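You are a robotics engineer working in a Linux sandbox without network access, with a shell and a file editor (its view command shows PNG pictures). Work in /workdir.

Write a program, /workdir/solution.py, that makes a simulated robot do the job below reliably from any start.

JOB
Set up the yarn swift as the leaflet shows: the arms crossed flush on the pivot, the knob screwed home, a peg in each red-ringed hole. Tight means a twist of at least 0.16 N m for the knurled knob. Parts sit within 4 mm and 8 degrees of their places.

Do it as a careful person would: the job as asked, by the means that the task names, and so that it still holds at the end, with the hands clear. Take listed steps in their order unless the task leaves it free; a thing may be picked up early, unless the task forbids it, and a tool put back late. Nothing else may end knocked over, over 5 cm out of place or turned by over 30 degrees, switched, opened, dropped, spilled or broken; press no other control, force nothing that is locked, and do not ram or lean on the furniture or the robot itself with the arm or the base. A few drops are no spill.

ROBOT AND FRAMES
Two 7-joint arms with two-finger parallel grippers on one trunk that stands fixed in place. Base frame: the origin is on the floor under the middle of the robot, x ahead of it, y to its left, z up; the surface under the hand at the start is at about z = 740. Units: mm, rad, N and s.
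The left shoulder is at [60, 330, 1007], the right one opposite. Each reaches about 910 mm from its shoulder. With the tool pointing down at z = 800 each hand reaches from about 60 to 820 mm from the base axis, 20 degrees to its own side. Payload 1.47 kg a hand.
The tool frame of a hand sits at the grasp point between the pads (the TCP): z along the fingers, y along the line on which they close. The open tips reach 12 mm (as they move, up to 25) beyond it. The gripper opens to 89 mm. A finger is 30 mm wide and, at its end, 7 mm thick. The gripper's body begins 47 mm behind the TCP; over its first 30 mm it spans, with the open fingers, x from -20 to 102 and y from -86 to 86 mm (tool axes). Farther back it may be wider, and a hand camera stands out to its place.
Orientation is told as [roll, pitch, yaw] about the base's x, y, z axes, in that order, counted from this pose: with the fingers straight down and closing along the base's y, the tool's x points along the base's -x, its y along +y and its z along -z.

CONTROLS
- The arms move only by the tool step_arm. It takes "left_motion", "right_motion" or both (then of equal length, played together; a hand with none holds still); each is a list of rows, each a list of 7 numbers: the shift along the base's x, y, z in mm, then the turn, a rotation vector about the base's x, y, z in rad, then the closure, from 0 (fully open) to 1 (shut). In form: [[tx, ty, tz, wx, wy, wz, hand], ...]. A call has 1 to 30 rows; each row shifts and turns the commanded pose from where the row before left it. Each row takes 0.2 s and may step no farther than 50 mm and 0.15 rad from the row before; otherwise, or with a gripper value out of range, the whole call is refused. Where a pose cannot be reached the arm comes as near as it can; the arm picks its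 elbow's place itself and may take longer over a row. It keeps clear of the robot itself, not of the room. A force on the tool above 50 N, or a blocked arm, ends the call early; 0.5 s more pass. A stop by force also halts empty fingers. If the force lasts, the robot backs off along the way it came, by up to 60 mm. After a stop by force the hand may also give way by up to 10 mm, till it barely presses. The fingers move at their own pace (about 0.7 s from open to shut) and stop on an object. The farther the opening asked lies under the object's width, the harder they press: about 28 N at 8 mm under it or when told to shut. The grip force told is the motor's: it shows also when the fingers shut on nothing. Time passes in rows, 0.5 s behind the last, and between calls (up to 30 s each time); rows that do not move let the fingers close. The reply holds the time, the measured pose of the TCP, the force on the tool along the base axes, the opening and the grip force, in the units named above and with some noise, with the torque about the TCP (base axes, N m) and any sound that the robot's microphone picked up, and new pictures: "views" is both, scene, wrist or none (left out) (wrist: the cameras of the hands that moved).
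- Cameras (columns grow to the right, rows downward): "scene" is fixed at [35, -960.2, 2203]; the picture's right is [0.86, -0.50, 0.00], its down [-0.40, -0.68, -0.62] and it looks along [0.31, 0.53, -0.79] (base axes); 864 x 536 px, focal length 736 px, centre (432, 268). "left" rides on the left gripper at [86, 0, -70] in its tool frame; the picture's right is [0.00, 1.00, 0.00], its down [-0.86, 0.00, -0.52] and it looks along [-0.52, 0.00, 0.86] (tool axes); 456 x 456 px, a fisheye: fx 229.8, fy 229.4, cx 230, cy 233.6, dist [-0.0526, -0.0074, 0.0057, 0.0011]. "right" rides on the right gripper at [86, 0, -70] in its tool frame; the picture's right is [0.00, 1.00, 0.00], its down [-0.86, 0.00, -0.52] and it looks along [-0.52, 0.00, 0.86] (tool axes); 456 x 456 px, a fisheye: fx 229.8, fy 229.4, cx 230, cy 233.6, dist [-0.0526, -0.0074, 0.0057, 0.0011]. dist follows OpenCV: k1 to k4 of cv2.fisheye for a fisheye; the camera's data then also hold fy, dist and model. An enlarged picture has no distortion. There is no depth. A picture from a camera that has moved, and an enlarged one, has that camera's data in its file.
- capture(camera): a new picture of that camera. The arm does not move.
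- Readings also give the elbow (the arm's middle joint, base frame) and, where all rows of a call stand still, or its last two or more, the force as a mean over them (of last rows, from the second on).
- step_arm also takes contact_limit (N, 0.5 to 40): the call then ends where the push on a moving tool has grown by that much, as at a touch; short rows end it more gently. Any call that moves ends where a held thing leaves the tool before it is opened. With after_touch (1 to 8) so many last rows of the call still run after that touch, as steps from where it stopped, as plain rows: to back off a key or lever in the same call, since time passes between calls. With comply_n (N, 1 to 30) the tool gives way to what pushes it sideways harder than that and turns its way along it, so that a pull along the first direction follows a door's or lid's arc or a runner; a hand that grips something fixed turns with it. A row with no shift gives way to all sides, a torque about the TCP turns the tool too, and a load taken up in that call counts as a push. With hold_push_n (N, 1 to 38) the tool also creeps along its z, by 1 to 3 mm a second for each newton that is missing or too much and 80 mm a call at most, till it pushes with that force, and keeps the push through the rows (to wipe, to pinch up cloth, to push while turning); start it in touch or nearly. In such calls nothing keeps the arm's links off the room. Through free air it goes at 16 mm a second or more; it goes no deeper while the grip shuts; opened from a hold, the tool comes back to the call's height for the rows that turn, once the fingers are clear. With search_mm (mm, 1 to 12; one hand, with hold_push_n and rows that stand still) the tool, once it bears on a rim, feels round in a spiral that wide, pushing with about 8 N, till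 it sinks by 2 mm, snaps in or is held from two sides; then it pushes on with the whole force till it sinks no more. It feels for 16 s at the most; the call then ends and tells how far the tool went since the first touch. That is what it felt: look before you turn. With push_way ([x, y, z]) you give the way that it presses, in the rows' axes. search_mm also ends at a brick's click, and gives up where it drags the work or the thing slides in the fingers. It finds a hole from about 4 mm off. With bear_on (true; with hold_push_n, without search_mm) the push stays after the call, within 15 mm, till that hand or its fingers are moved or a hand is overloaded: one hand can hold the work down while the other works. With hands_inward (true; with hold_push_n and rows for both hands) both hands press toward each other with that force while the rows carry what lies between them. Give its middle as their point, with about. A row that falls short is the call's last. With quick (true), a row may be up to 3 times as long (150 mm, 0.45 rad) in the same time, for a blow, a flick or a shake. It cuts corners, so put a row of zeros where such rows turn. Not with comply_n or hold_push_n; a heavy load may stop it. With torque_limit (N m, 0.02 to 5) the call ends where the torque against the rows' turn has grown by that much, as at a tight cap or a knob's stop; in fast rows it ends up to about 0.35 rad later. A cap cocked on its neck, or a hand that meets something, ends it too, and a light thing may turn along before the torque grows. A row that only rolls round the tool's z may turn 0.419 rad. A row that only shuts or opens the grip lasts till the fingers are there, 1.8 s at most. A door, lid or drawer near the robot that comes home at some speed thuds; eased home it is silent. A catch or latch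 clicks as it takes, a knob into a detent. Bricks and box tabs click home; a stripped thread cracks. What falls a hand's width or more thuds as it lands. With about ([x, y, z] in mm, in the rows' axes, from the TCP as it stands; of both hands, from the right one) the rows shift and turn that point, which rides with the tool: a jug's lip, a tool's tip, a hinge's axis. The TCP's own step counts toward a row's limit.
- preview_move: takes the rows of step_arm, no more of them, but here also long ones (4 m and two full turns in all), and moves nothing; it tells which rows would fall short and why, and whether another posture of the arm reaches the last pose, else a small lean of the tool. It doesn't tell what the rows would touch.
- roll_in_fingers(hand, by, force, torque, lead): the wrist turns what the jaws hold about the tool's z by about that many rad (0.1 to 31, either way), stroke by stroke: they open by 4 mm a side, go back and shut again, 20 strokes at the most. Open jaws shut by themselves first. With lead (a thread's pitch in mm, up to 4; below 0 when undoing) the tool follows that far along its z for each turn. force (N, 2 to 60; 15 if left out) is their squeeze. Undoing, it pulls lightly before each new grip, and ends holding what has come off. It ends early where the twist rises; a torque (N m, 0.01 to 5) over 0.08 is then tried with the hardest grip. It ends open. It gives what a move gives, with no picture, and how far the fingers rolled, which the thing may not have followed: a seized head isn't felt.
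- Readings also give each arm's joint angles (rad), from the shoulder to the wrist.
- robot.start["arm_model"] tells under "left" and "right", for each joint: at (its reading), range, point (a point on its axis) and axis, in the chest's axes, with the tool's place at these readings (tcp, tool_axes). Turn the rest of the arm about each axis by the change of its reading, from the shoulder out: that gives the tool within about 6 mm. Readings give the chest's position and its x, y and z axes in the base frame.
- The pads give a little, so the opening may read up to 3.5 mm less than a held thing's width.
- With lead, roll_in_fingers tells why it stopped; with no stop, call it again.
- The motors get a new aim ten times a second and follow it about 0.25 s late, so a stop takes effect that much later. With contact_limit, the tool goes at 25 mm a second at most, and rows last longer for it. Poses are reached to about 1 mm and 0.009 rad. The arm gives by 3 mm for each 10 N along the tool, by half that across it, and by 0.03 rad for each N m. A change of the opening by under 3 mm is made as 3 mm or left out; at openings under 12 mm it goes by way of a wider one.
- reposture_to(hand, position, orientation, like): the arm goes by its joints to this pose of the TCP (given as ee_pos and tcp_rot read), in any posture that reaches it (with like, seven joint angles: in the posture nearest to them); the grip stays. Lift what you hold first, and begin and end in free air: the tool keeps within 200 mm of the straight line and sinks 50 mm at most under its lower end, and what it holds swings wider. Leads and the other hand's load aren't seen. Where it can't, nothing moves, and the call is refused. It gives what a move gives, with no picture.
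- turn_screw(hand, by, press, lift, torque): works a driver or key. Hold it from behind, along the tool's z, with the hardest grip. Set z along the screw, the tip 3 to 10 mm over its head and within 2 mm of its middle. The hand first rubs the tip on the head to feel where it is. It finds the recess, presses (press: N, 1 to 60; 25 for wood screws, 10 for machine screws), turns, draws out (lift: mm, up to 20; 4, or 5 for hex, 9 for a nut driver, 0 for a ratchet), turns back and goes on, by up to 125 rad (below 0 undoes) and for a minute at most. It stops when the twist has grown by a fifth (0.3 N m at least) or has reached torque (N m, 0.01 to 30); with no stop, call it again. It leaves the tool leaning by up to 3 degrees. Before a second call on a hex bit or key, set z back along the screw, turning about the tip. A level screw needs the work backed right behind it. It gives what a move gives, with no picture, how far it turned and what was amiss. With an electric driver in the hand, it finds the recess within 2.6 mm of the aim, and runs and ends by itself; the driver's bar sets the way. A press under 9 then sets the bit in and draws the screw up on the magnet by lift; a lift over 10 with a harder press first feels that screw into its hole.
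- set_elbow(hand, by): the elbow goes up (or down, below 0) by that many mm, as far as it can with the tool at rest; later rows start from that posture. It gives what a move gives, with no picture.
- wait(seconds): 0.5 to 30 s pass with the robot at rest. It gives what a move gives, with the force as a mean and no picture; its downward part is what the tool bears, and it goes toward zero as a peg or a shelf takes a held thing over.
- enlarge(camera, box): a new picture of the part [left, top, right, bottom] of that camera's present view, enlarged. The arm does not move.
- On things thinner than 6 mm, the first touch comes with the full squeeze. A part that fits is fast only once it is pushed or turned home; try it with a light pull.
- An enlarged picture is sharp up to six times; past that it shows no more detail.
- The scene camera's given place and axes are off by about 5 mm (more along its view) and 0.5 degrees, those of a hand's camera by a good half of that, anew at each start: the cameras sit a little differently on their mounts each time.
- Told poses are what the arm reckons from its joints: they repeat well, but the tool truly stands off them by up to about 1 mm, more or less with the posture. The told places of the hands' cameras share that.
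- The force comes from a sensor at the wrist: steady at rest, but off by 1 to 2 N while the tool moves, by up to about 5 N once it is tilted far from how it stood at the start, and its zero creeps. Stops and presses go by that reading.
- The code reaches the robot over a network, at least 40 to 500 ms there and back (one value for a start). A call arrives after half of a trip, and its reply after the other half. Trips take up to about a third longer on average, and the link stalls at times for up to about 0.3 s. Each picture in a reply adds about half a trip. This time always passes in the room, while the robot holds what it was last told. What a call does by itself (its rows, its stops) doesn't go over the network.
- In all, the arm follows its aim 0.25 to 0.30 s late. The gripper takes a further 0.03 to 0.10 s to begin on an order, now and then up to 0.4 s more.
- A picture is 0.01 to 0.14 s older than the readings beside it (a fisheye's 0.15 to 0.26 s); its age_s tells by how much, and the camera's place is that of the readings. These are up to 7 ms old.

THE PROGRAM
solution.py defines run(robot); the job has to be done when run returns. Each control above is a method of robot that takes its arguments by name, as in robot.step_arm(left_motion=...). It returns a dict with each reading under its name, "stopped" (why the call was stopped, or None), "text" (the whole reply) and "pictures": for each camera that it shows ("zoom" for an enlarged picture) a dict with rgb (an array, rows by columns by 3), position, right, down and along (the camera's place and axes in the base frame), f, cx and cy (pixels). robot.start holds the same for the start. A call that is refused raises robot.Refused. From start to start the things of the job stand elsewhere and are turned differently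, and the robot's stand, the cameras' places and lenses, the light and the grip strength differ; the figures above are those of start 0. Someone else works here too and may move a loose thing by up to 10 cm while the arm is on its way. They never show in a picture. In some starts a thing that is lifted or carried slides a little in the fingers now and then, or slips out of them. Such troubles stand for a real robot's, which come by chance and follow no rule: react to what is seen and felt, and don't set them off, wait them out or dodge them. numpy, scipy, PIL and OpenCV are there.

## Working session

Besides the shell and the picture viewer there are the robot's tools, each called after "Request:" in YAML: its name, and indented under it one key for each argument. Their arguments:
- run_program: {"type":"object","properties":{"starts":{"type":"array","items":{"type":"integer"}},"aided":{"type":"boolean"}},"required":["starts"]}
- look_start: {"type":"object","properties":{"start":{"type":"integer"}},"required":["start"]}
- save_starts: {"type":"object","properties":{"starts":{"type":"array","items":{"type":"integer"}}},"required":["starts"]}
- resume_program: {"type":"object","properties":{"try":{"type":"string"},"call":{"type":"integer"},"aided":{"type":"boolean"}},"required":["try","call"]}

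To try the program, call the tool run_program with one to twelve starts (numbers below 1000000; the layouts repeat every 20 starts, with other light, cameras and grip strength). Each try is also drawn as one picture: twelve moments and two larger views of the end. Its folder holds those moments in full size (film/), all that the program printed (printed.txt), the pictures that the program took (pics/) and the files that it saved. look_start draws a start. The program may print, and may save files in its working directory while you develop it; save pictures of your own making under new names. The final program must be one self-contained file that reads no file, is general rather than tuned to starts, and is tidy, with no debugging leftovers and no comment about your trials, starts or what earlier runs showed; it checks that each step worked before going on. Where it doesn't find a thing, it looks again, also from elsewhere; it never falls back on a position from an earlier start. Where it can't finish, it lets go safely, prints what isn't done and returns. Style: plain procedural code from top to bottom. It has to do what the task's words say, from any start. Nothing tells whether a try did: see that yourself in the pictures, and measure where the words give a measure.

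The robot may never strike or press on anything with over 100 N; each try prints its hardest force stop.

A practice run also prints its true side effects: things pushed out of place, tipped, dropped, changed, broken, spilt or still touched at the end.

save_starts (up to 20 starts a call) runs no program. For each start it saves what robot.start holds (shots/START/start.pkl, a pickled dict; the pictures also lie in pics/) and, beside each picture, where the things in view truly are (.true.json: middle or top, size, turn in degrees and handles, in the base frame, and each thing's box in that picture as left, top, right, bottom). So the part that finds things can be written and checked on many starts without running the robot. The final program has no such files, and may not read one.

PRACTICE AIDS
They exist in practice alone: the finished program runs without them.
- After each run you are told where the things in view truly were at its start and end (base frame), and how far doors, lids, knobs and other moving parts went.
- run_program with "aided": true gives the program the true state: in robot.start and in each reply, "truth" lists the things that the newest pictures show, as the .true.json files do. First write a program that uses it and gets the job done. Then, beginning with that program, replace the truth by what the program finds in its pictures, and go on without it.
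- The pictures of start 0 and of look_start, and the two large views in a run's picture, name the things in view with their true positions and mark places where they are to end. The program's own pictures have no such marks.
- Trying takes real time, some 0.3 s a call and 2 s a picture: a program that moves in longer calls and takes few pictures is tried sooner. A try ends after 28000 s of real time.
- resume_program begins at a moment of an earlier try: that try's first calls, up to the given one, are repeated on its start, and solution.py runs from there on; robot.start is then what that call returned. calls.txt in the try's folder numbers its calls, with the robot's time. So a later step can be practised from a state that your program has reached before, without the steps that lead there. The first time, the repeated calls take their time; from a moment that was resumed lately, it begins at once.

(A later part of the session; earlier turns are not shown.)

```bash
cd /workdir/dev; cat src/40_plan.py
```

```text
# ---------------------------------------------------------------- room to move

# Rough solids of each kind of thing: (round or square, height of the middle, half sizes).
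SOLIDS = {
    'base': [(True, 6, (82, 82, 6)), (True, 25, (32, 32, 25)), (True, 66, (4, 4, 16))],
    'knob': [(True, 11.5, (17, 17, 11.5))],
    'peg': [(True, 53, (11, 11, 53))],
    'holder': [(False, 3, (28, 27, 10))],
    'leaflet': [(False, 164, (60, 225, 180))],
    **dict.fromkeys(ARMS, [(False, 9, (180, 16, 9))]),
}

# The ways to grip a part: the tool's lean against the part's own upright, and how far along
# the part from the usual point. Most of them are for parts that have fallen.
SLANTS = [way * lean for lean in (0.6, 0.8, 1.0, 1.25, 1.57, 1.9) for way in (1, -1)]
GRIPS = {'knob': [(lean, 0) for lean in (0, 0.1, 0.2, -0.3, 0.4, *SLANTS, -2.35, 2.35, -2.75, 2.75, np.pi)],
         'peg': ([(lean, 0) for lean in (0, 0.2, -0.3, 0.4)]
                 + [(lean, drop) for drop in (0, 27, 47, 70) for lean in SLANTS]),
         **dict.fromkeys(ARMS, [(lean, drop) for drop in (0, 50) for lean in (0, 0.2, -0.3, 0.4, 0.6, 0.8)])}
HOVER = 55.0
TIP_BALLS = 10

# Where each part is held (ahead, aside, up) while the camera looks past it at its seat.
LOOKOUT = {'knob': (-22, 0, 42), 'peg': (-10, 0, 34), **dict.fromkeys(ARMS, (0, 65, 46))}


def loose_parts(kind):
    return [part for part in state['loose'] if part['kind'] == kind]


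def mounted_things(swift=None):
    return [(kind, (state['swift'] if swift is None else swift) @ seat) for kind, seat in state['mounted']]


def things_about(without=None, swift=None):
    """Everything known to stand on the table, as (kind, pose)."""
    loose = [(part['kind'], part['pose']) for part in state['loose'] if part is not without]
    return mounted_things(swift) + loose + state['scenery']


def arms_to_come():
    return [(arm, state['swift'] @ SEATS[arm]) for arm in ARMS if not is_mounted(arm)]


def solids_of(things):
    solids = []
    for kind, pose in things:
        if kind == 'leaflet':
            pose = pose @ frame(axes=turn([0, np.arctan2(LEAFLET_DEPTH, LEAFLET_HEIGHT), 0])) @ frame([45, 0, 0])
        for is_round, middle, half in SOLIDS[kind]:
            solids.append((is_round, pose @ frame(UP * middle), np.array(half, float)))
    return solids


def gripper_balls(width):
    """Balls (x, y, z, radius) that cover the hand, those of the finger tips first."""
    tip, side = finger_reach(width), width / 2
    pairs = [(x, side + 3.5, tip - 4.5, 4.5) for x in (-11, 0, 11)] + [(x, side + 5, tip - 12, 7) for x in (-8, 8)]
    pairs += [(7, side + 6, tip - 24, 10), (-7, side + 6, tip - 24, 10), (0, side + 7, -20, 16), (0, side + 21, -38, 17),
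              (0, side / 2 + 53, -55, 14), (10, 30, -66, 23), (-10, 30, -66, 23), (0, 22, -110, 41)]
    singles = [(10, 0, -66, 23), (-10, 0, -66, 23), (-42, 0, -99, 27), (88, 0, -82, 29), (56, 0, -108, 22),
               (0, 0, -160, 54), (0, 0, -225, 62)]
    return np.array([(x, way * y, z, radius) for x, y, z, radius in pairs for way in (-1, 1)] + singles, float)


def part_balls(kind):
    if kind in ARMS:
        return np.array([(x, y, 9, 11) for x in np.linspace(-172, 172, 21) for y in (-7, 7)], float)
    if kind == 'peg':
        return np.array([(0, 0, z, 11) for z in np.linspace(9, 97, 7)], float)
    return np.array([(0, 0, 13, 18) if kind == 'knob' else (0, 0, 32, 34)], float)


def middle_of(kind, pose):
    return to_world(pose, part_balls(kind)[:, :3].mean(0))


def bottom_of(pose, balls):
    return (to_world(pose, balls[:, :3])[:, 2] - balls[:, 3]).min()


def stray(point):
    """How far a point lies outside the part of the table on which the job's things stood."""
    if state['field'] is None:
        return 0.0
    return max(0.0, -cv2.pointPolygonTest(state['field'], (float(point[0]), float(point[1])), True))


def room(poses, balls, solids):
    """The least gap between the solids and the balls, over all these poses of the balls' frame."""
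    middles = np.array([to_world(pose, balls[:, :3]) for pose in poses])
    gap = 100.0
    for is_round, pose, half in solids:
        local = abs(to_local(pose, middles))
        if is_round:
            local[..., 0], local[..., 1] = np.hypot(local[..., 0], local[..., 1]), 0
        gap = min(gap, (np.linalg.norm(np.maximum(local - half, 0), axis=-1) - balls[:, 3]).min())
    return gap


def pose_cost(hand, pose, width, solids, floor, rise=HOVER):
    """How awkward it is to come down on a tool pose from above; infinite where it can't be done."""
    if pose[2, 2] > -0.5:
        return np.inf
    balls = gripper_balls(width)
    if bottom_of(pose, balls[TIP_BALLS:]) < floor + 2:
        return np.inf
    margin = min(reach_margin(hand, pose), reach_margin(hand, shifted(pose, UP * rise)))
    if margin < 0:
        return np.inf
    solids = [solid for solid in solids if solid[1][2, 3] + abs(solid[1][2, :3]) @ solid[2] > floor + 1]
    gap = room([shifted(pose, UP * lift) for lift in np.linspace(0, rise, 4)], balls, solids)
    if gap < 1.5:
        return np.inf
    slant = 2 * abs(pose[2, 1]) + 5 * max(0.0, pose[2, 2] + 0.68)
    return 15 / (margin + 10) + 6 / (gap + 2) + 0.1 * abs(swing_and_twist(hand, pose)[1]) + slant


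def spins(kind, pose):
    """The poses in which a part looks just the same."""
    if kind in ARMS:
        return [pose, spun(pose, np.pi)]
    if abs(pose[2, 2]) < 0.9:
        pose = spun(pose, bearing(-pose[2, :3]))
        return [spun(pose, half + roll) for half in (0, np.pi) for roll in (0, -0.2, 0.2, -0.4, 0.4)]
    return [spun(pose, angle) for angle in np.arange(24) * np.pi / 12]


def grip_point(kind, drop):
    return GRIP_POINT[kind] - drop * (heading(0) if kind in ARMS else UP)


def opening(kind, drop):
    return PEG_SHAFT + 10 if kind == 'peg' and drop else OPENING[kind]


def grasp_pose(kind, pose, lean, drop=0):
    """The tool pose that takes a part in this way, the finger tips clear of what it rests on; or None."""
    roll = roll_of(pose) if kind in ARMS else 0
    axes = pose[:3, :3] @ turn([-roll * np.pi / 2, 0, 0]) @ tool_axes(0, lean)
    if axes[2, 2] > -0.5:
        return None
    tip, side = finger_reach(GRIP_WIDTH[kind]), opening(kind, drop) / 2 + 7
    point = to_world(pose, grip_point(kind, drop)) + UP * 15 * (roll % 2)
    tool = frame(point - (tip - 12) * axes[:, 2], axes)
    corners = to_world(tool, [(x, y, tip - 3) for x in (-12, 12) for y in (-side, side)])
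    rise = max(0.0, lowest(kind, pose) + 5.5 - corners[:, 2].min())
    tool[:3, 3] += rise * unit(UP - axes[2, 1] * axes[:, 1]) / np.sqrt(1 - axes[2, 1] ** 2)
    x, _, z = to_local(tool, point)
    return tool if abs(x) < 10 and z < tip - 2.5 else None


def grasps_of(kind, pose, style):
    """All grasps of a part in one of its GRIPS, each with the like-looking pose that it belongs to."""
    return [(grasp, same) for same in spins(kind, pose) if (grasp := grasp_pose(kind, same, *style)) is not None]


def best_way(part, seat, things):
    """The handiest way to bring a part to its seat, as (cost, hand, grasp pose, style of grip)."""
    kind, solids = part['kind'], solids_of(things)
    floor, best = lowest(kind, part['pose']), (np.inf, None, None, None)
    overhead = [(other, pose) for other, pose in things if other in ARMS and lowest(other, pose) > floor + 15]
    if room([shifted(part['pose'], UP * lift) for lift in (20, 40, 60)], part_balls(kind), solids_of(overhead)) < 2:
        return best
    for (lean, drop), hand in itertools.product(GRIPS[kind], HANDS):
        extra = 2 * min(abs(lean), 1.6) + drop / 80 + 1.5 * (drop > 0) + 0.3 * (hand != state['busy'])
        extra += 1.5 * max(0, state['tried'].count((hand, lean)) - 1)
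        if extra < best[0]:
            grasps = grasps_of(kind, part['pose'], (lean, drop))
            costs = [extra + pose_cost(hand, grasp, opening(kind, drop), solids, floor) for grasp, _ in grasps]
            for index in np.argsort(costs)[:2]:
                grasp, pose = grasps[index]
                hold = np.linalg.inv(grasp) @ pose
                if costs[index] < best[0]:
                    cost = costs[index] + best_put(hand, kind, hold, seat, solids)[0]
                    best = (cost, hand, grasp, (lean, drop)) if cost < best[0] else best
    return best


def best_put(hand, kind, hold, seat, solids):
    """The handiest tool pose that sets a held part in its seat, and its cost."""
    options = []
    for pose in spins(kind, seat):
        tool = pose @ np.linalg.inv(hold)
        cost = pose_cost(hand, tool, OPENING[kind], solids, lowest(kind, seat))
        if kind == 'peg':
            cost += 0.3 * abs(unit(tool[:2, 0]) @ unit(seat[:2, 3] - state['swift'][:2, 3]))
        options.append((cost, tool))
    return min(options, key=lambda option: option[0])


def cross_room(swift, kinds, without=None):
    """The gap between these arms, seated on a swift, and the things round it."""
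    around = [(part['kind'], part['pose']) for part in state['loose'] if part is not without] + state['scenery']
    return room([swift @ SEATS[kind] for kind in kinds], part_balls(ARMS[0]), solids_of(around))


def plan_step(kind, seat, swift):
    """The handiest way to bring a loose part of this kind to a seat on the swift, and that part."""
    options = [((np.inf, None, None, None), None)]
    for part in loose_parts(kind):
        if kind not in ARMS or cross_room(swift, [kind], part) > -2:
            options.append((best_way(part, swift @ seat, things_about(part, swift)), part))
    return min(options, key=lambda option: option[0][0])


def hand_balls(hand):
    """Balls that cover the hand and what it holds."""
    balls, held = gripper_balls(state['width'][hand]), state['held'].get(hand)
    if not held:
        return balls
    own = part_balls(held['kind'])
    return np.vstack([balls, np.c_[to_world(held['hold'], own[:, :3]), own[:, 3]]])


def lookout(hand, put, solids):
    """A tool pose beside and above the one that seats the held part, from which the camera sees past it."""
    options, offset = [], np.subtract(LOOKOUT[state['held'][hand]['kind']], (30 * max(put[2, 0], 0), 0, 0))
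    for side, rise in itertools.product((-1, 1), (1, 1.65)):
        stand = shifted(put, turn(UP * bearing(put[:3, 0])) @ (offset * (1, side, rise)))
        gap = room([stand] + poses_between(hand, stand, at_height(put, stand[2, 3]), 4), hand_balls(hand), solids)
        cost = 10 * max(0, 8 - gap) + 2 * max(0, 10 - reach_margin(hand, stand)) + 20 * rise
        options.append((cost + apart(stand, state['aim'][hand]) / 30, stand))
    return min(options, key=lambda option: option[0])[1]


def plan_route(hand, goal):
    """Way points to a tool pose: up only as far as need be, across, and down."""
    start, balls, solids = state['aim'][hand], hand_balls(hand), solids_of(things_about())
    solids.append((False, frame(UP * (TABLE - 50)), np.array([3000, 3000, 50])))
    floor = min(start[2, 3], goal[2, 3]) if hand in state['held'] or apart(start, goal) < 130 else TABLE + 190
    inward = unit((state['shoulder'][hand] - (start[:3, 3] + goal[:3, 3]) / 2) * [1, 1, 0])
    choices = itertools.product((0, 15, 35, 60, 100, 150, 210, -30, -60), (0, 90, 180, -90), (0, 50), (0, 0.7))
    ends, best = min(8.0, room([start, goal], balls, solids) - 0.5), (-np.inf, None)
    for lift, detour, tuck, ease in sorted(choices, key=lambda choice: np.abs(choice) @ [1, 0.4, 2, 250]):
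        low, high = (shifted(at_height(righted(pose, ease), max(pose[2, 3], floor + lift)), tuck * inward)
                     for pose in (start, goal))
        middle = shifted(poses_between(hand, low, high, 2, wrist_twist(hand))[0], detour * inward)
        way = [low] + poses_between(hand, low, middle, 10, wrist_twist(hand)) + poses_between(hand, middle, high, 10)
        if tuck or ease:
            way += poses_between(hand, start, low, 4) + poses_between(hand, goal, high, 4)
        margin = min(room(way, balls, solids) - ends, min(reach_margin(hand, pose) for pose in way[1:]) + 8)
        if margin > best[0]:
            best = (margin, [low] + [middle] * (detour != 0) + [high, goal])
        if margin >= 0:
            break
    if best[0] < -6:
        raise Trouble('no clear way for the hand')
    return best[1]


def backed(pose, far=80):
    """A tool pose drawn back along the fingers."""
    return pose @ frame(-UP * far)


def meeting(giver, taker, hold):
    """Where one hand can pass an upside-down arm to the other, both level and facing each other.
    Gives the two tool poses; `hold` is how the taker is to have the arm."""
    solids, options = solids_of(things_about()), []
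    side = turn([np.pi / 2 if taker == 'right' else -np.pi / 2, 0, 0])
    for x, y, angle in itertools.product(np.arange(380, 640, 40), np.arange(-240, 300, 40), np.linspace(-0.6, 0.6, 5)):
        arm = frame([x, y, TABLE + 215], turn(UP * angle) @ side)
        poses = {giver: arm @ np.linalg.inv(state['held'][giver]['hold']), taker: arm @ np.linalg.inv(hold)}
        margin = min(reach_margin(hand, pose) for hand in HANDS for pose in (poses[hand], backed(poses[hand])))
        if margin > 20:
            gap = min(room([arm], part_balls(ARMS[0]), solids), room(poses.values(), gripper_balls(60), solids))
            if gap > 15:
                cost = stray([x - 60, y]) + 3 * abs(angle) - min(margin, 90) - min(gap, 40)
                options.append((cost, poses[giver], poses[taker]))
    if not options:
        raise Trouble('the hands have no room to meet')
    return min(options, key=lambda option: option[0])[1:]


def roomiest_cross():
    """The swift, turned so that its cross will leave the most room for all the steps."""
    best = (np.inf, state['swift'])
    for angle in np.arange(0, np.pi, np.pi / 24):
        swift = spun(state['swift'], angle)
        cost = 30 / (max(cross_room(swift, ARMS), 0) + 0.3)
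        for index, kind in enumerate(ARMS + ('knob',)):
            arms = [(arm, swift @ SEATS[arm]) for arm in ARMS[:index]]
            for part in loose_parts(kind):
                things = [thing for thing in things_about(part) if thing[0] not in ARMS[:index]] + arms
                cost += min(best_way(part, swift @ SEATS[kind], things)[0], 20) if cost < best[0] else 0
        best = min(best, (cost, swift), key=lambda option: option[0])
    return best[1]


def lifting_cost(kind, swift):
    """How awkward it is to lift a loose part of this kind at all."""
    return min(best_way(part, part['pose'], things_about(part, swift))[0] for part in loose_parts(kind))


def helpful_spin(kind, seat):
    """An angle by which the mounted cross can be spun to bring a seat in reach or to uncover a part; or 0."""
    arms, options = [arm for arm in ARMS if is_mounted(arm)], [(1e3, 0)]
    covered = not np.isfinite(lifting_cost(kind, state['swift']))
    for way in (-1, 1) if arms else ():
        least = min(4.0, cross_room(state['swift'], arms) - 1)
        for angle in way * np.arange(0.15, np.pi, 0.15):
            swift = spun(state['swift'], angle)
            if cross_room(swift, arms) < least:
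                break
            options.append((plan_step(kind, seat, swift)[0][0] + abs(angle), angle))
            if covered:
                options.append((lifting_cost(kind, swift) + 3 + abs(angle), angle))
    return min(options)[1]


def push_poses(part, way, length):
    """The handiest hand and tool poses (above, behind, ahead, above) for shut fingers to push a part along."""
    kind, balls, others = part['kind'], gripper_balls(0), solids_of(things_about(part))
    own, floor, options = solids_of([(kind, part['pose'])]), lowest(kind, part['pose']), [(np.inf, None, None)]
    slants = [np.zeros(3)] + [size * heading(angle) for size in (0.35, 0.7) for angle in np.arange(8) * np.pi / 4]
    for quarter, slant, height in itertools.product(range(4), slants, (3.5, 14)):
        axes = turn(slant) @ tool_axes(bearing(way) + quarter * np.pi / 2)
        start = frame(middle_of(kind, part['pose']) - (finger_reach(0) - 5) * axes[:, 2], axes)
        start[2, 3] += floor + height - bottom_of(start, balls)
        while room([start, backed(start, 12), backed(start, 24)], balls, own) < 2:
            start = shifted(start, -3 * way)
        end = shifted(start, length * way)
        poses = [backed(start), start, end, backed(shifted(end, -4 * way))]
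        path = [shifted(one, share * (other - one)[:3, 3])
                for one, other in zip(poses, poses[1:]) for share in np.linspace(0, 1, 7)]
        gap = room(path, balls, others)
        for hand in HANDS if gap > 1.5 else ():
            margin = min(reach_margin(hand, pose) for pose in poses)
            if margin > 0:
                cost = 15 / (margin + 10) + 6 / (gap + 2) + np.linalg.norm(slant) + height / 20 + 0.2 * (quarter % 2 == 0)
                options.append((cost + 0.3 * (hand != state['busy']), hand, poses))
    return min(options, key=lambda option: option[0])[1:]


def helpful_push(kind):
    """A loose part of this kind, and the hand and tool poses that push it out to where there is more room."""
    options, column = [], np.array([(0, 0, z, 0) for z in (0, 40, 80)], float)
    for part in loose_parts(kind):
        solids, middle = solids_of(things_about(part)), middle_of(kind, part['pose'])
        count = 12 if kind == 'knob' else 4
        for index, length in itertools.product(range(count), (35, 70, 110)):
            way = heading(bearing(part['pose'][:3, 0 if kind in ARMS else 2]) + index * 2 * np.pi / count)
            path = [shifted(part['pose'], far * way) for far in np.arange(12, length, 8)]
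            if room(path, part_balls(kind), solids) > -5 and stray(middle + length * way) < stray(middle) + 20:
                options.append((length / 8 - room([frame(middle + length * way)], column, solids), part, way, length))
    for _, part, way, length in sorted(options, key=lambda option: option[0]):
        hand, poses = push_poses(part, way, length)
        if hand and lowest(kind, part['pose']) < TABLE + 16:
            return part, hand, poses
    raise Trouble(f'no hand can bring the {kind} to its place')


def resting_places(kind, pose, things):
    """Poses on the table for a part that are clear of the things, the roomy and near ones first.
    A turned part that is not upright is laid on its side."""
    axes = turn(UP * bearing(pose[:3, 0]))
    if kind in ARMS:
        axes = axes @ turn([roll_of(pose) * np.pi / 2, 0, 0])
    elif pose[2, 2] < 0.9:
        axes = turn([0, np.pi / 2 - 0.037 * (kind == 'peg'), 0])
    rest = frame(-axes @ part_balls(kind)[:, :3].mean(0), axes)
    rest = shifted(rest, UP * (TABLE - lowest(kind, rest)))
    solids = solids_of(things)
    spots = [np.array([x, y, 0]) for x in range(160, 900, 40) for y in range(-600, 800, 40) if not stray([x, y])]
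    spots.sort(key=lambda spot: np.linalg.norm(spot - pose[:3, 3]))
    angles = np.arange(0, np.pi, np.pi / 8) if kind in ARMS else [0] if axes[2, 2] > 0.9 else np.arange(8) * np.pi / 4
    for (least, most), spot, angle in itertools.product(((30, np.inf), (14, 30)), spots, angles):
        place = shifted(circled(rest, np.zeros(3), angle), spot)
        if least < room([place], part_balls(kind), solids) <= most:
            yield place


def handy_places(part, seat):
    """Free poses on the table from which a part can be brought to its seat; an arm lies right side up in them."""
    kind = part['kind']
    things = things_about(part) + ([] if kind in ARMS else arms_to_come())
    pose = rolled(part['pose'], -roll_of(part['pose'])) if kind in ARMS else part['pose']
    for place in itertools.islice(resting_places(kind, pose, things), 600):
        if best_way(dict(part, pose=place), state['swift'] @ seat, things)[0] < 4.5:
            yield place
```

```bash
cd /workdir/dev; cat src/50_look.py
```

```text
# ---------------------------------------------------------------- moving about

def check_hold(hand, stop=None):
    held = state['held'].get(hand)
    if held and (read(hand, 'width') < held['width'] - 9 or 'left the tool' in (stop or '')):
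        del state['held'][hand]
        raise Trouble(f'the {held["kind"]} slipped out of the fingers')


def go(hand, *goals, **options):
    """A move through free air: whatever stops it is trouble."""
    stop = move(hand, *goals, **options)
    check_hold(hand, stop)
    if stop:
        raise Trouble(f'the {hand} hand was stopped: {stop}')


def sink(hand, goal, step, force):
    """Go gently to a pose, or until the hand meets something. Tells whether it got there."""
    stop = move(hand, goal, step=step, rest=0, contact_limit=force)
    check_hold(hand, stop)
    return stop is None


def steer(hand, goal, point=(0, 0, 0), within=0.35):
    """Correct the aim until a point of the tool stands, by the readings, where the goal has it."""
    for attempt in range(6):
        here = tool_pose(hand)
        miss, skew = to_world(goal, point) - to_world(here, point), turn_vector(goal[:3, :3] @ here[:3, :3].T)
        state['aim'][hand] = here
        if np.linalg.norm(miss * [1, 1, 0.4]) < within + 0.08 * attempt and np.linalg.norm(skew) < 0.008:
            return
        go(hand, goal if np.linalg.norm(skew) > 0.006 else shifted(here, miss), step=8)


def travel(hand, goal):
    """Take a hand to a pose round all that stands in the way, with the other hand parked."""
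    if state['busy'] not in (None, hand):
        park(state['busy'])
    state['busy'], state['aim'][hand] = hand, tool_pose(hand)
    go(hand, *plan_route(hand, goal), step=25 if hand in state['held'] else 40)


def park(hand):
    state['aim'][hand] = tool_pose(hand)
    go(hand, *plan_route(hand, park_pose(hand)), step=40)
    level_elbow(hand)
    if state['busy'] == hand:
        state['busy'] = None


def vantage(hand, point, distance, twist):
    """A free pose from which the hand's camera sees a point from this distance, or None."""
    solids = solids_of(things_about())
    for lean in (0, 0.25, 0.5, 0.75):
        axes = tool_axes(bearing(point - state['shoulder'][hand]) + twist, lean)
        pose = frame(point - axes @ (state['mount'][hand][:3, 3] + distance * unit(np.array([-0.25, 0, 1]))), axes)
        if pose_cost(hand, pose, state['width'][hand], solids, TABLE, 10) < 1.5:
            return pose
    return None


# ---------------------------------------------------------------- knowing where things are

# The least scores of a thing in wide views, and the least share of its edges in a close-up.
ENOUGH = {'base': 0.5, 'cross': 0.5, 'dark arm': 0.5, 'pale arm': 0.55, 'knob': 0.6, 'peg': 0.78,
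          'lying peg': 0.5, 'perched knob': 0.55, 'leaflet': 0.5}
GOOD_FIT = {'base': 0.62, 'dark arm': 0.74, 'pale arm': 0.74, 'knob': 0.55, 'peg': 0.65}
COUNT = {'dark arm': 1, 'pale arm': 1, 'peg': 4, 'knob': 1}

# How a part may be found, and on what height above the table: the usual way first.
LOOKS = {'knob': [('knob', 0), ('knob', 15), ('perched knob', 68)],
         'peg': [('peg', HOLDER_FLOOR), ('peg', 55), ('lying peg', 0), ('lying peg', 15), ('lying peg', 68)],
         **{kind: [(kind, floor) for floor in (0, 13, 28, HUB_TOP, 68)] for kind in ARMS}}
LYING_PEG = frame([97, 0, 7.4], turn([0, 0.037 - np.pi / 2, 0]))
KNOB_RESTS = (0, 0.87, np.pi / 2, np.pi)    # its tilt on the boss, the lower chamfer, the knurl and the crown


def is_mounted(kind):
    return any(kind == other for other, _ in state['mounted'])


def missing(kind):
    return COUNT[kind] - len(loose_parts(kind)) - sum(kind == other for other, _ in state['mounted'])


def note_swift(views, middle, reach):
    """Find the base, or the cross on it, in wide views. Tells whether it was found."""
    kind = 'cross' if is_mounted('dark arm') else 'base'
    score, pose = find(views, kind, middle, reach)[0]
    if score < ENOUGH[kind]:
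        return False
    angle = bearing(state['swift'][:3, 0])
    angle += wrap(bearing(pose[:3, 0]) - angle, np.pi) * (kind != 'base')
    state['swift'] = frame([*pose[:2, 3], TABLE], turn(UP * angle))
    return True


def note_parts(views, kind, middle, reach, doubtful=False):
    """Find the missing parts of a kind in wide views: standing as usual, or else in any way.
    With `doubtful`, one lead is taken up however poor it is, unless a part of the kind is known."""
    while missing(kind) and not (doubtful and loose_parts(kind)):
        known, options = [thing for thing in things_about() if thing[0] not in ('holder', 'leaflet')], []
        for look, floor in LOOKS[kind]:
            area = (state['swift'][:2, 3], 190) if floor > 30 else (middle, reach)
            for score, pose in find(views, look, *area, 3, floor, known):
                score -= 0.15 * sum(np.linalg.norm(pose[:3, 3] - place) < 20 for place in state['false leads'])
                score -= 0.001 * stray(pose[:3, 3])
                if score > ENOUGH[look] or doubtful:
                    options.append((score, look, floor, pose))
            if options and options[0][0] > 0.9:
                break
        if not options:
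            return
        _, look, floor, pose = max(options, key=lambda option: option[0])
        fallen = doubtful or (look, floor) != LOOKS[kind][0] or kind != 'peg' and state['disturbed']
        state['loose'].append({'kind': kind, 'pose': pose @ LYING_PEG if look == 'lying peg' else pose,
                               'lead': pose[:3, 3], 'fallen': fallen})


def note_holder():
    """The pegs' holder lies round those that stand as usual; it is kept until they show that it has moved."""
    places = [part['pose'] for part in loose_parts('peg') if not part['fallen']]
    known = [pose for kind, pose in state['scenery'] if kind == 'holder']
    if any(all(apart(place, pose) > 15 for pose in known) for place in places):
        row = max((one[:3, 3] - other[:3, 3] for one in places for other in places), key=np.linalg.norm)
        axes = turn(UP * bearing(row)) if row.any() or not known else known[0][:3, :3]
        state['scenery'] = [thing for thing in state['scenery'] if thing[0] != 'holder']
        state['scenery'] += [('holder', frame(place[:3, 3], axes)) for place in places]


def survey(views):
    """Sweep both cameras high over the table, adding to the views, and find everything anew."""
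    middle, reach = [560, 100], [420, 750]
    for radius, lean in ((400, 0.4), (470, 0.5), (330, 0.1)):
        for hand, side in zip(HANDS, (1, -1)):
            for azimuth in side * np.linspace(0.6, -0.6, 5):
                travel(hand, high_pose(hand, azimuth, radius, lean))
                views.append(capture(hand))
        if not note_swift(views, middle, reach):
            continue
        state['loose'] = []
        for kind in COUNT:
            note_parts(views, kind, middle, reach)
        if not any(missing(kind) for kind in COUNT):
            break
    if not note_swift(views, state['swift'][:2, 3], 30):
        raise Trouble('the base was not found')
    note_parts(views, state['wanted'], middle, reach, doubtful=True)
    for score, pose in find(views, 'leaflet', middle, reach, 3):
        is_new = all(kind != 'leaflet' or apart(pose, known) > 30 for kind, known in state['scenery'])
        if is_new and score > ENOUGH['leaflet']:
            state['scenery'].append(('leaflet', pose))
    note_holder()


def look_around(point, hand):
    """Wide views of a place from three sides."""
    point, views = np.array([*point[:2], TABLE]), []
    for twists in ((0.8, 0.4), (0.0,), (-0.8, -0.4)):
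        poses = [pose for twist in twists if (pose := vantage(hand, point, 350, twist)) is not None]
        if poses:
            travel(hand, poses[0])
            views.append(capture(hand))
    return views


def look_for(kind, point, hand):
    """Find a part again that has been left near this point."""
    state['disturbed'] = True
    if views := look_around(point, hand):
        note_parts(views, kind, point[:2], 130)


def find_swift_again(hand):
    views = look_around(state['swift'][:3, 3], hand)
    if not (views and note_swift(views, state['swift'][:3, 3], 150)):
        raise Trouble('the swift was not found again')
    return views


def best_fit(view, kind, guesses, pivot, others=()):
    """The best pose from fitting several (guess, spread), or None where none meets enough edges."""
    fits = [fit(view, kind, guess, spread, pivot, others) + (spread,) for guess, spread in guesses]
    pose, share, spread = max(fits, key=lambda option: option[1])
    if share < 0.8:
        pose, share = max((pose, share), fit(view, kind, pose, spread, pivot, others), key=lambda option: option[1])
    return pose if share > GOOD_FIT[kind] else None


def inspect(hand, kind, pose, spread, spot=None, also=()):
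    """Measure a resting thing in a close-up of one spot of it; `also` are further (guess, spread).
    Gives its pose or None, and the view."""
    if spot is None:
        spot = UP * {'base': HUB_TOP, 'knob': 15, 'peg': 80}.get(kind, ARM_HEIGHT)
    half = {'base': (48, 48, 30), 'knob': (26, 26, 10), 'peg': (18, 18, 35)}.get(kind, (42, 30, 0))
    half = np.array(half) + (15 if also else 0)
    corners = [spot + half * (x, y, z) for x, y in ((1, 0), (-1, 0), (0, 1), (0, -1)) for z in (-1, 1)]
    view = close_up(hand, to_world(pose, corners))
    others = [(other, place) for other, place in things_about()
              if other not in (kind, 'holder', 'leaflet') or other == kind == 'peg' and apart(place, pose) > 25]
    if view['held']:
        others.append((view['held']['kind'], view['tool'] @ view['held']['hold']))
    return best_fit(view, kind, [(pose, spread), *also], spot, others), view


def fallen_poses(kind, pose):
    """Further (guess, spread) for a part that may have fallen and come to rest in some odd way."""
    if kind in ARMS:
        return [(rolled(pose @ frame([x, 0, 0], turn([0, pitch, 0])), quarters), [8, 6, 6, 0.08, 0.06, 0.06])
                for x in (-15, 0, 15) for pitch in (-0.2, 0, 0.2) for quarters in range(4)]
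    if kind == 'peg':
        head = np.array(GRIP_POINT[kind])
        return [(nudged(pose, np.array([0, 0, 0, 0, pitch, 0]), head), [6, 5, 5, 0.06, 0.08, 0])
                for pitch in (-0.3, -0.15, 0, 0.15, 0.3)]
    guesses = []
    for tilt, lift in itertools.product(KNOB_RESTS, (0, 12)):
        for angle in np.arange(12) * np.pi / 6 if 0 < tilt < np.pi else [0]:
            axes = turn(UP * angle) @ turn([0, tilt, 0])
            other = frame(to_world(pose, GRIP_POINT[kind]) - axes @ GRIP_POINT[kind], axes)
            other[2, 3] += lowest(kind, pose) + lift - lowest(kind, other)
            guesses.append((other, [5, 5, 5, 0.12, 0.08, 0]))
    return guesses


def inspect_hold(hand):
    """Measure how the part sits in the fingers. Tells whether it could be made out."""
    held = state['held'][hand]
    kind, pose = held['kind'], tool_pose(hand) @ held['hold']
    spots = {'knob': [(x, y, 12) for x in (-27, 27) for y in (-22, 22)],
             'peg': [(x, 0, z) for x in (-16, 16) for z in (-4, PEG_LENGTH)]}.get(kind, [(-25, 0, 18), (60, 0, 18)])
    view = close_up(hand, to_world(pose, spots))
    if kind not in ARMS:
        pose = spun(pose, bearing(view['tool'][:3, 1] @ pose[:3, :3]) - np.pi / 2)
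    for slack, pitches in ((1, [0]), (2.5, [0, -0.15, 0.15]), (3, [-0.5, -0.3, 0.3, 0.5])):
        spread = [2.5 * slack, 0.7, 2 * slack, 0.007 * slack, 0.03 * slack, 0.01 * (kind in ARMS)]
        guesses = [(nudged(pose, np.array([0, 0, 0, 0, pitch, 0]), held['point']), spread) for pitch in pitches]
        found = best_fit(view, kind, guesses, held['point'])
        if found is not None:
            held['hold'] = np.linalg.inv(view['tool']) @ found
            return True
    return False


def calibrate_on(hand, kind, pose):
    """Learn how the hand's camera sits from views of one thing with the wrist turned three ways, and correct
    the thing's pose. Nothing is learnt if the thing is out of reach, is not seen well or does not stay still."""
    spot = UP * (HUB_TOP if kind == 'base' else PROFILES[kind][-1][1] if kind in PROFILES else ARM_HEIGHT)
    point, found, views, places = to_world(pose, spot), pose, [], []
    stands = [[stand for twist in twists if (stand := vantage(hand, point, 165, twist)) is not None]
              for twists in ((1.4, 1.0, 0.6), (0.0,), (-1.4, -1.0, -0.6))]
    if not all(stands):
        return
    for stand, *_ in stands:
        travel(hand, stand)
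        found, view = inspect(hand, kind, found, [5, 5, 4, 0.004, 0.004, 0.03 * (kind in ARMS)])
        if found is None:
            return
        views.append(view)
        places.append(to_world(found, spot))
    error, miss = camera_error(views, places, point[2])
    if miss < 0.9:
        state['camera error'][hand] = error
        state['calibrated'].add(hand)
        pose[:2, 3] = (view['told'] @ error @ np.linalg.inv(view['pose']) @ found)[:2, 3]


def calibrate(hand):
    """Unless it is known, learn how the hand's camera sits: on the base, or else on a loose part."""
    parts = [(part['kind'], part['pose']) for part in state['loose'] if not part['fallen']]
    for kind, pose in [('base', state['swift'])] + parts:
        if hand not in state['calibrated']:
            calibrate_on(hand, kind, pose)


def examine(part):
    """Measure from close by how a part lies that may have fallen; forget it if it isn't there."""
    kind, middle = part['kind'], middle_of(part['kind'], part['pose'])
    hands = sorted(HANDS, key=lambda hand: hand != state['busy'])
    stands = [(hand, stand) for hand in hands for twist in np.roll((0, 0.9, -0.9), len(state['false leads']))
              if (stand := vantage(hand, middle, 170, twist)) is not None]
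    for hand, stand in stands[:3]:
        calibrate(hand)
        travel(hand, stand)
        pose, _ = inspect(hand, kind, part['pose'], [4, 4, 3, 0.02, 0.02, 0.03], also=fallen_poses(kind, part['pose']))
        if pose is not None:
            return part.update(pose=pose, fallen=False)
    state['false leads'].append(part['lead'])
    state['loose'] = [other for other in state['loose'] if other is not part]


def ring_seats():
    """The seats of the pegs: on each half of each arm, the hole with the most red round it."""
    views, seats, rings = find_swift_again(state['busy']), [], {kind: [] for kind in ARMS}
    patch = np.array([(x, y, 0) for x in np.arange(-12, 13, 2) for y in np.arange(-12, 13, 2)])
    for kind in ARMS:
        for way in (-1, 1):
            grid = to_world(state['swift'] @ SEATS[kind], [patch + (way * hole, 0, 0) for hole in PEG_HOLES])
            red = top_view(views, grid[..., :2], HUB_TOP + ARM_HEIGHT)[..., COLOURS.index('reddish')]
            red = np.sort(np.nan_to_num(red), 1)[:, -30:].mean(1)
            if red.max() < np.sort(red)[-2] + 0.15:
                raise Trouble('the red rings could not be made out')
            rings[kind].append(way * PEG_HOLES[np.argmax(red)])
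            seats.append(SEATS[kind] @ frame([rings[kind][-1], 0, ARM_HEIGHT - PEG_TIP]))
    state['rings'] = rings
    return seats
```

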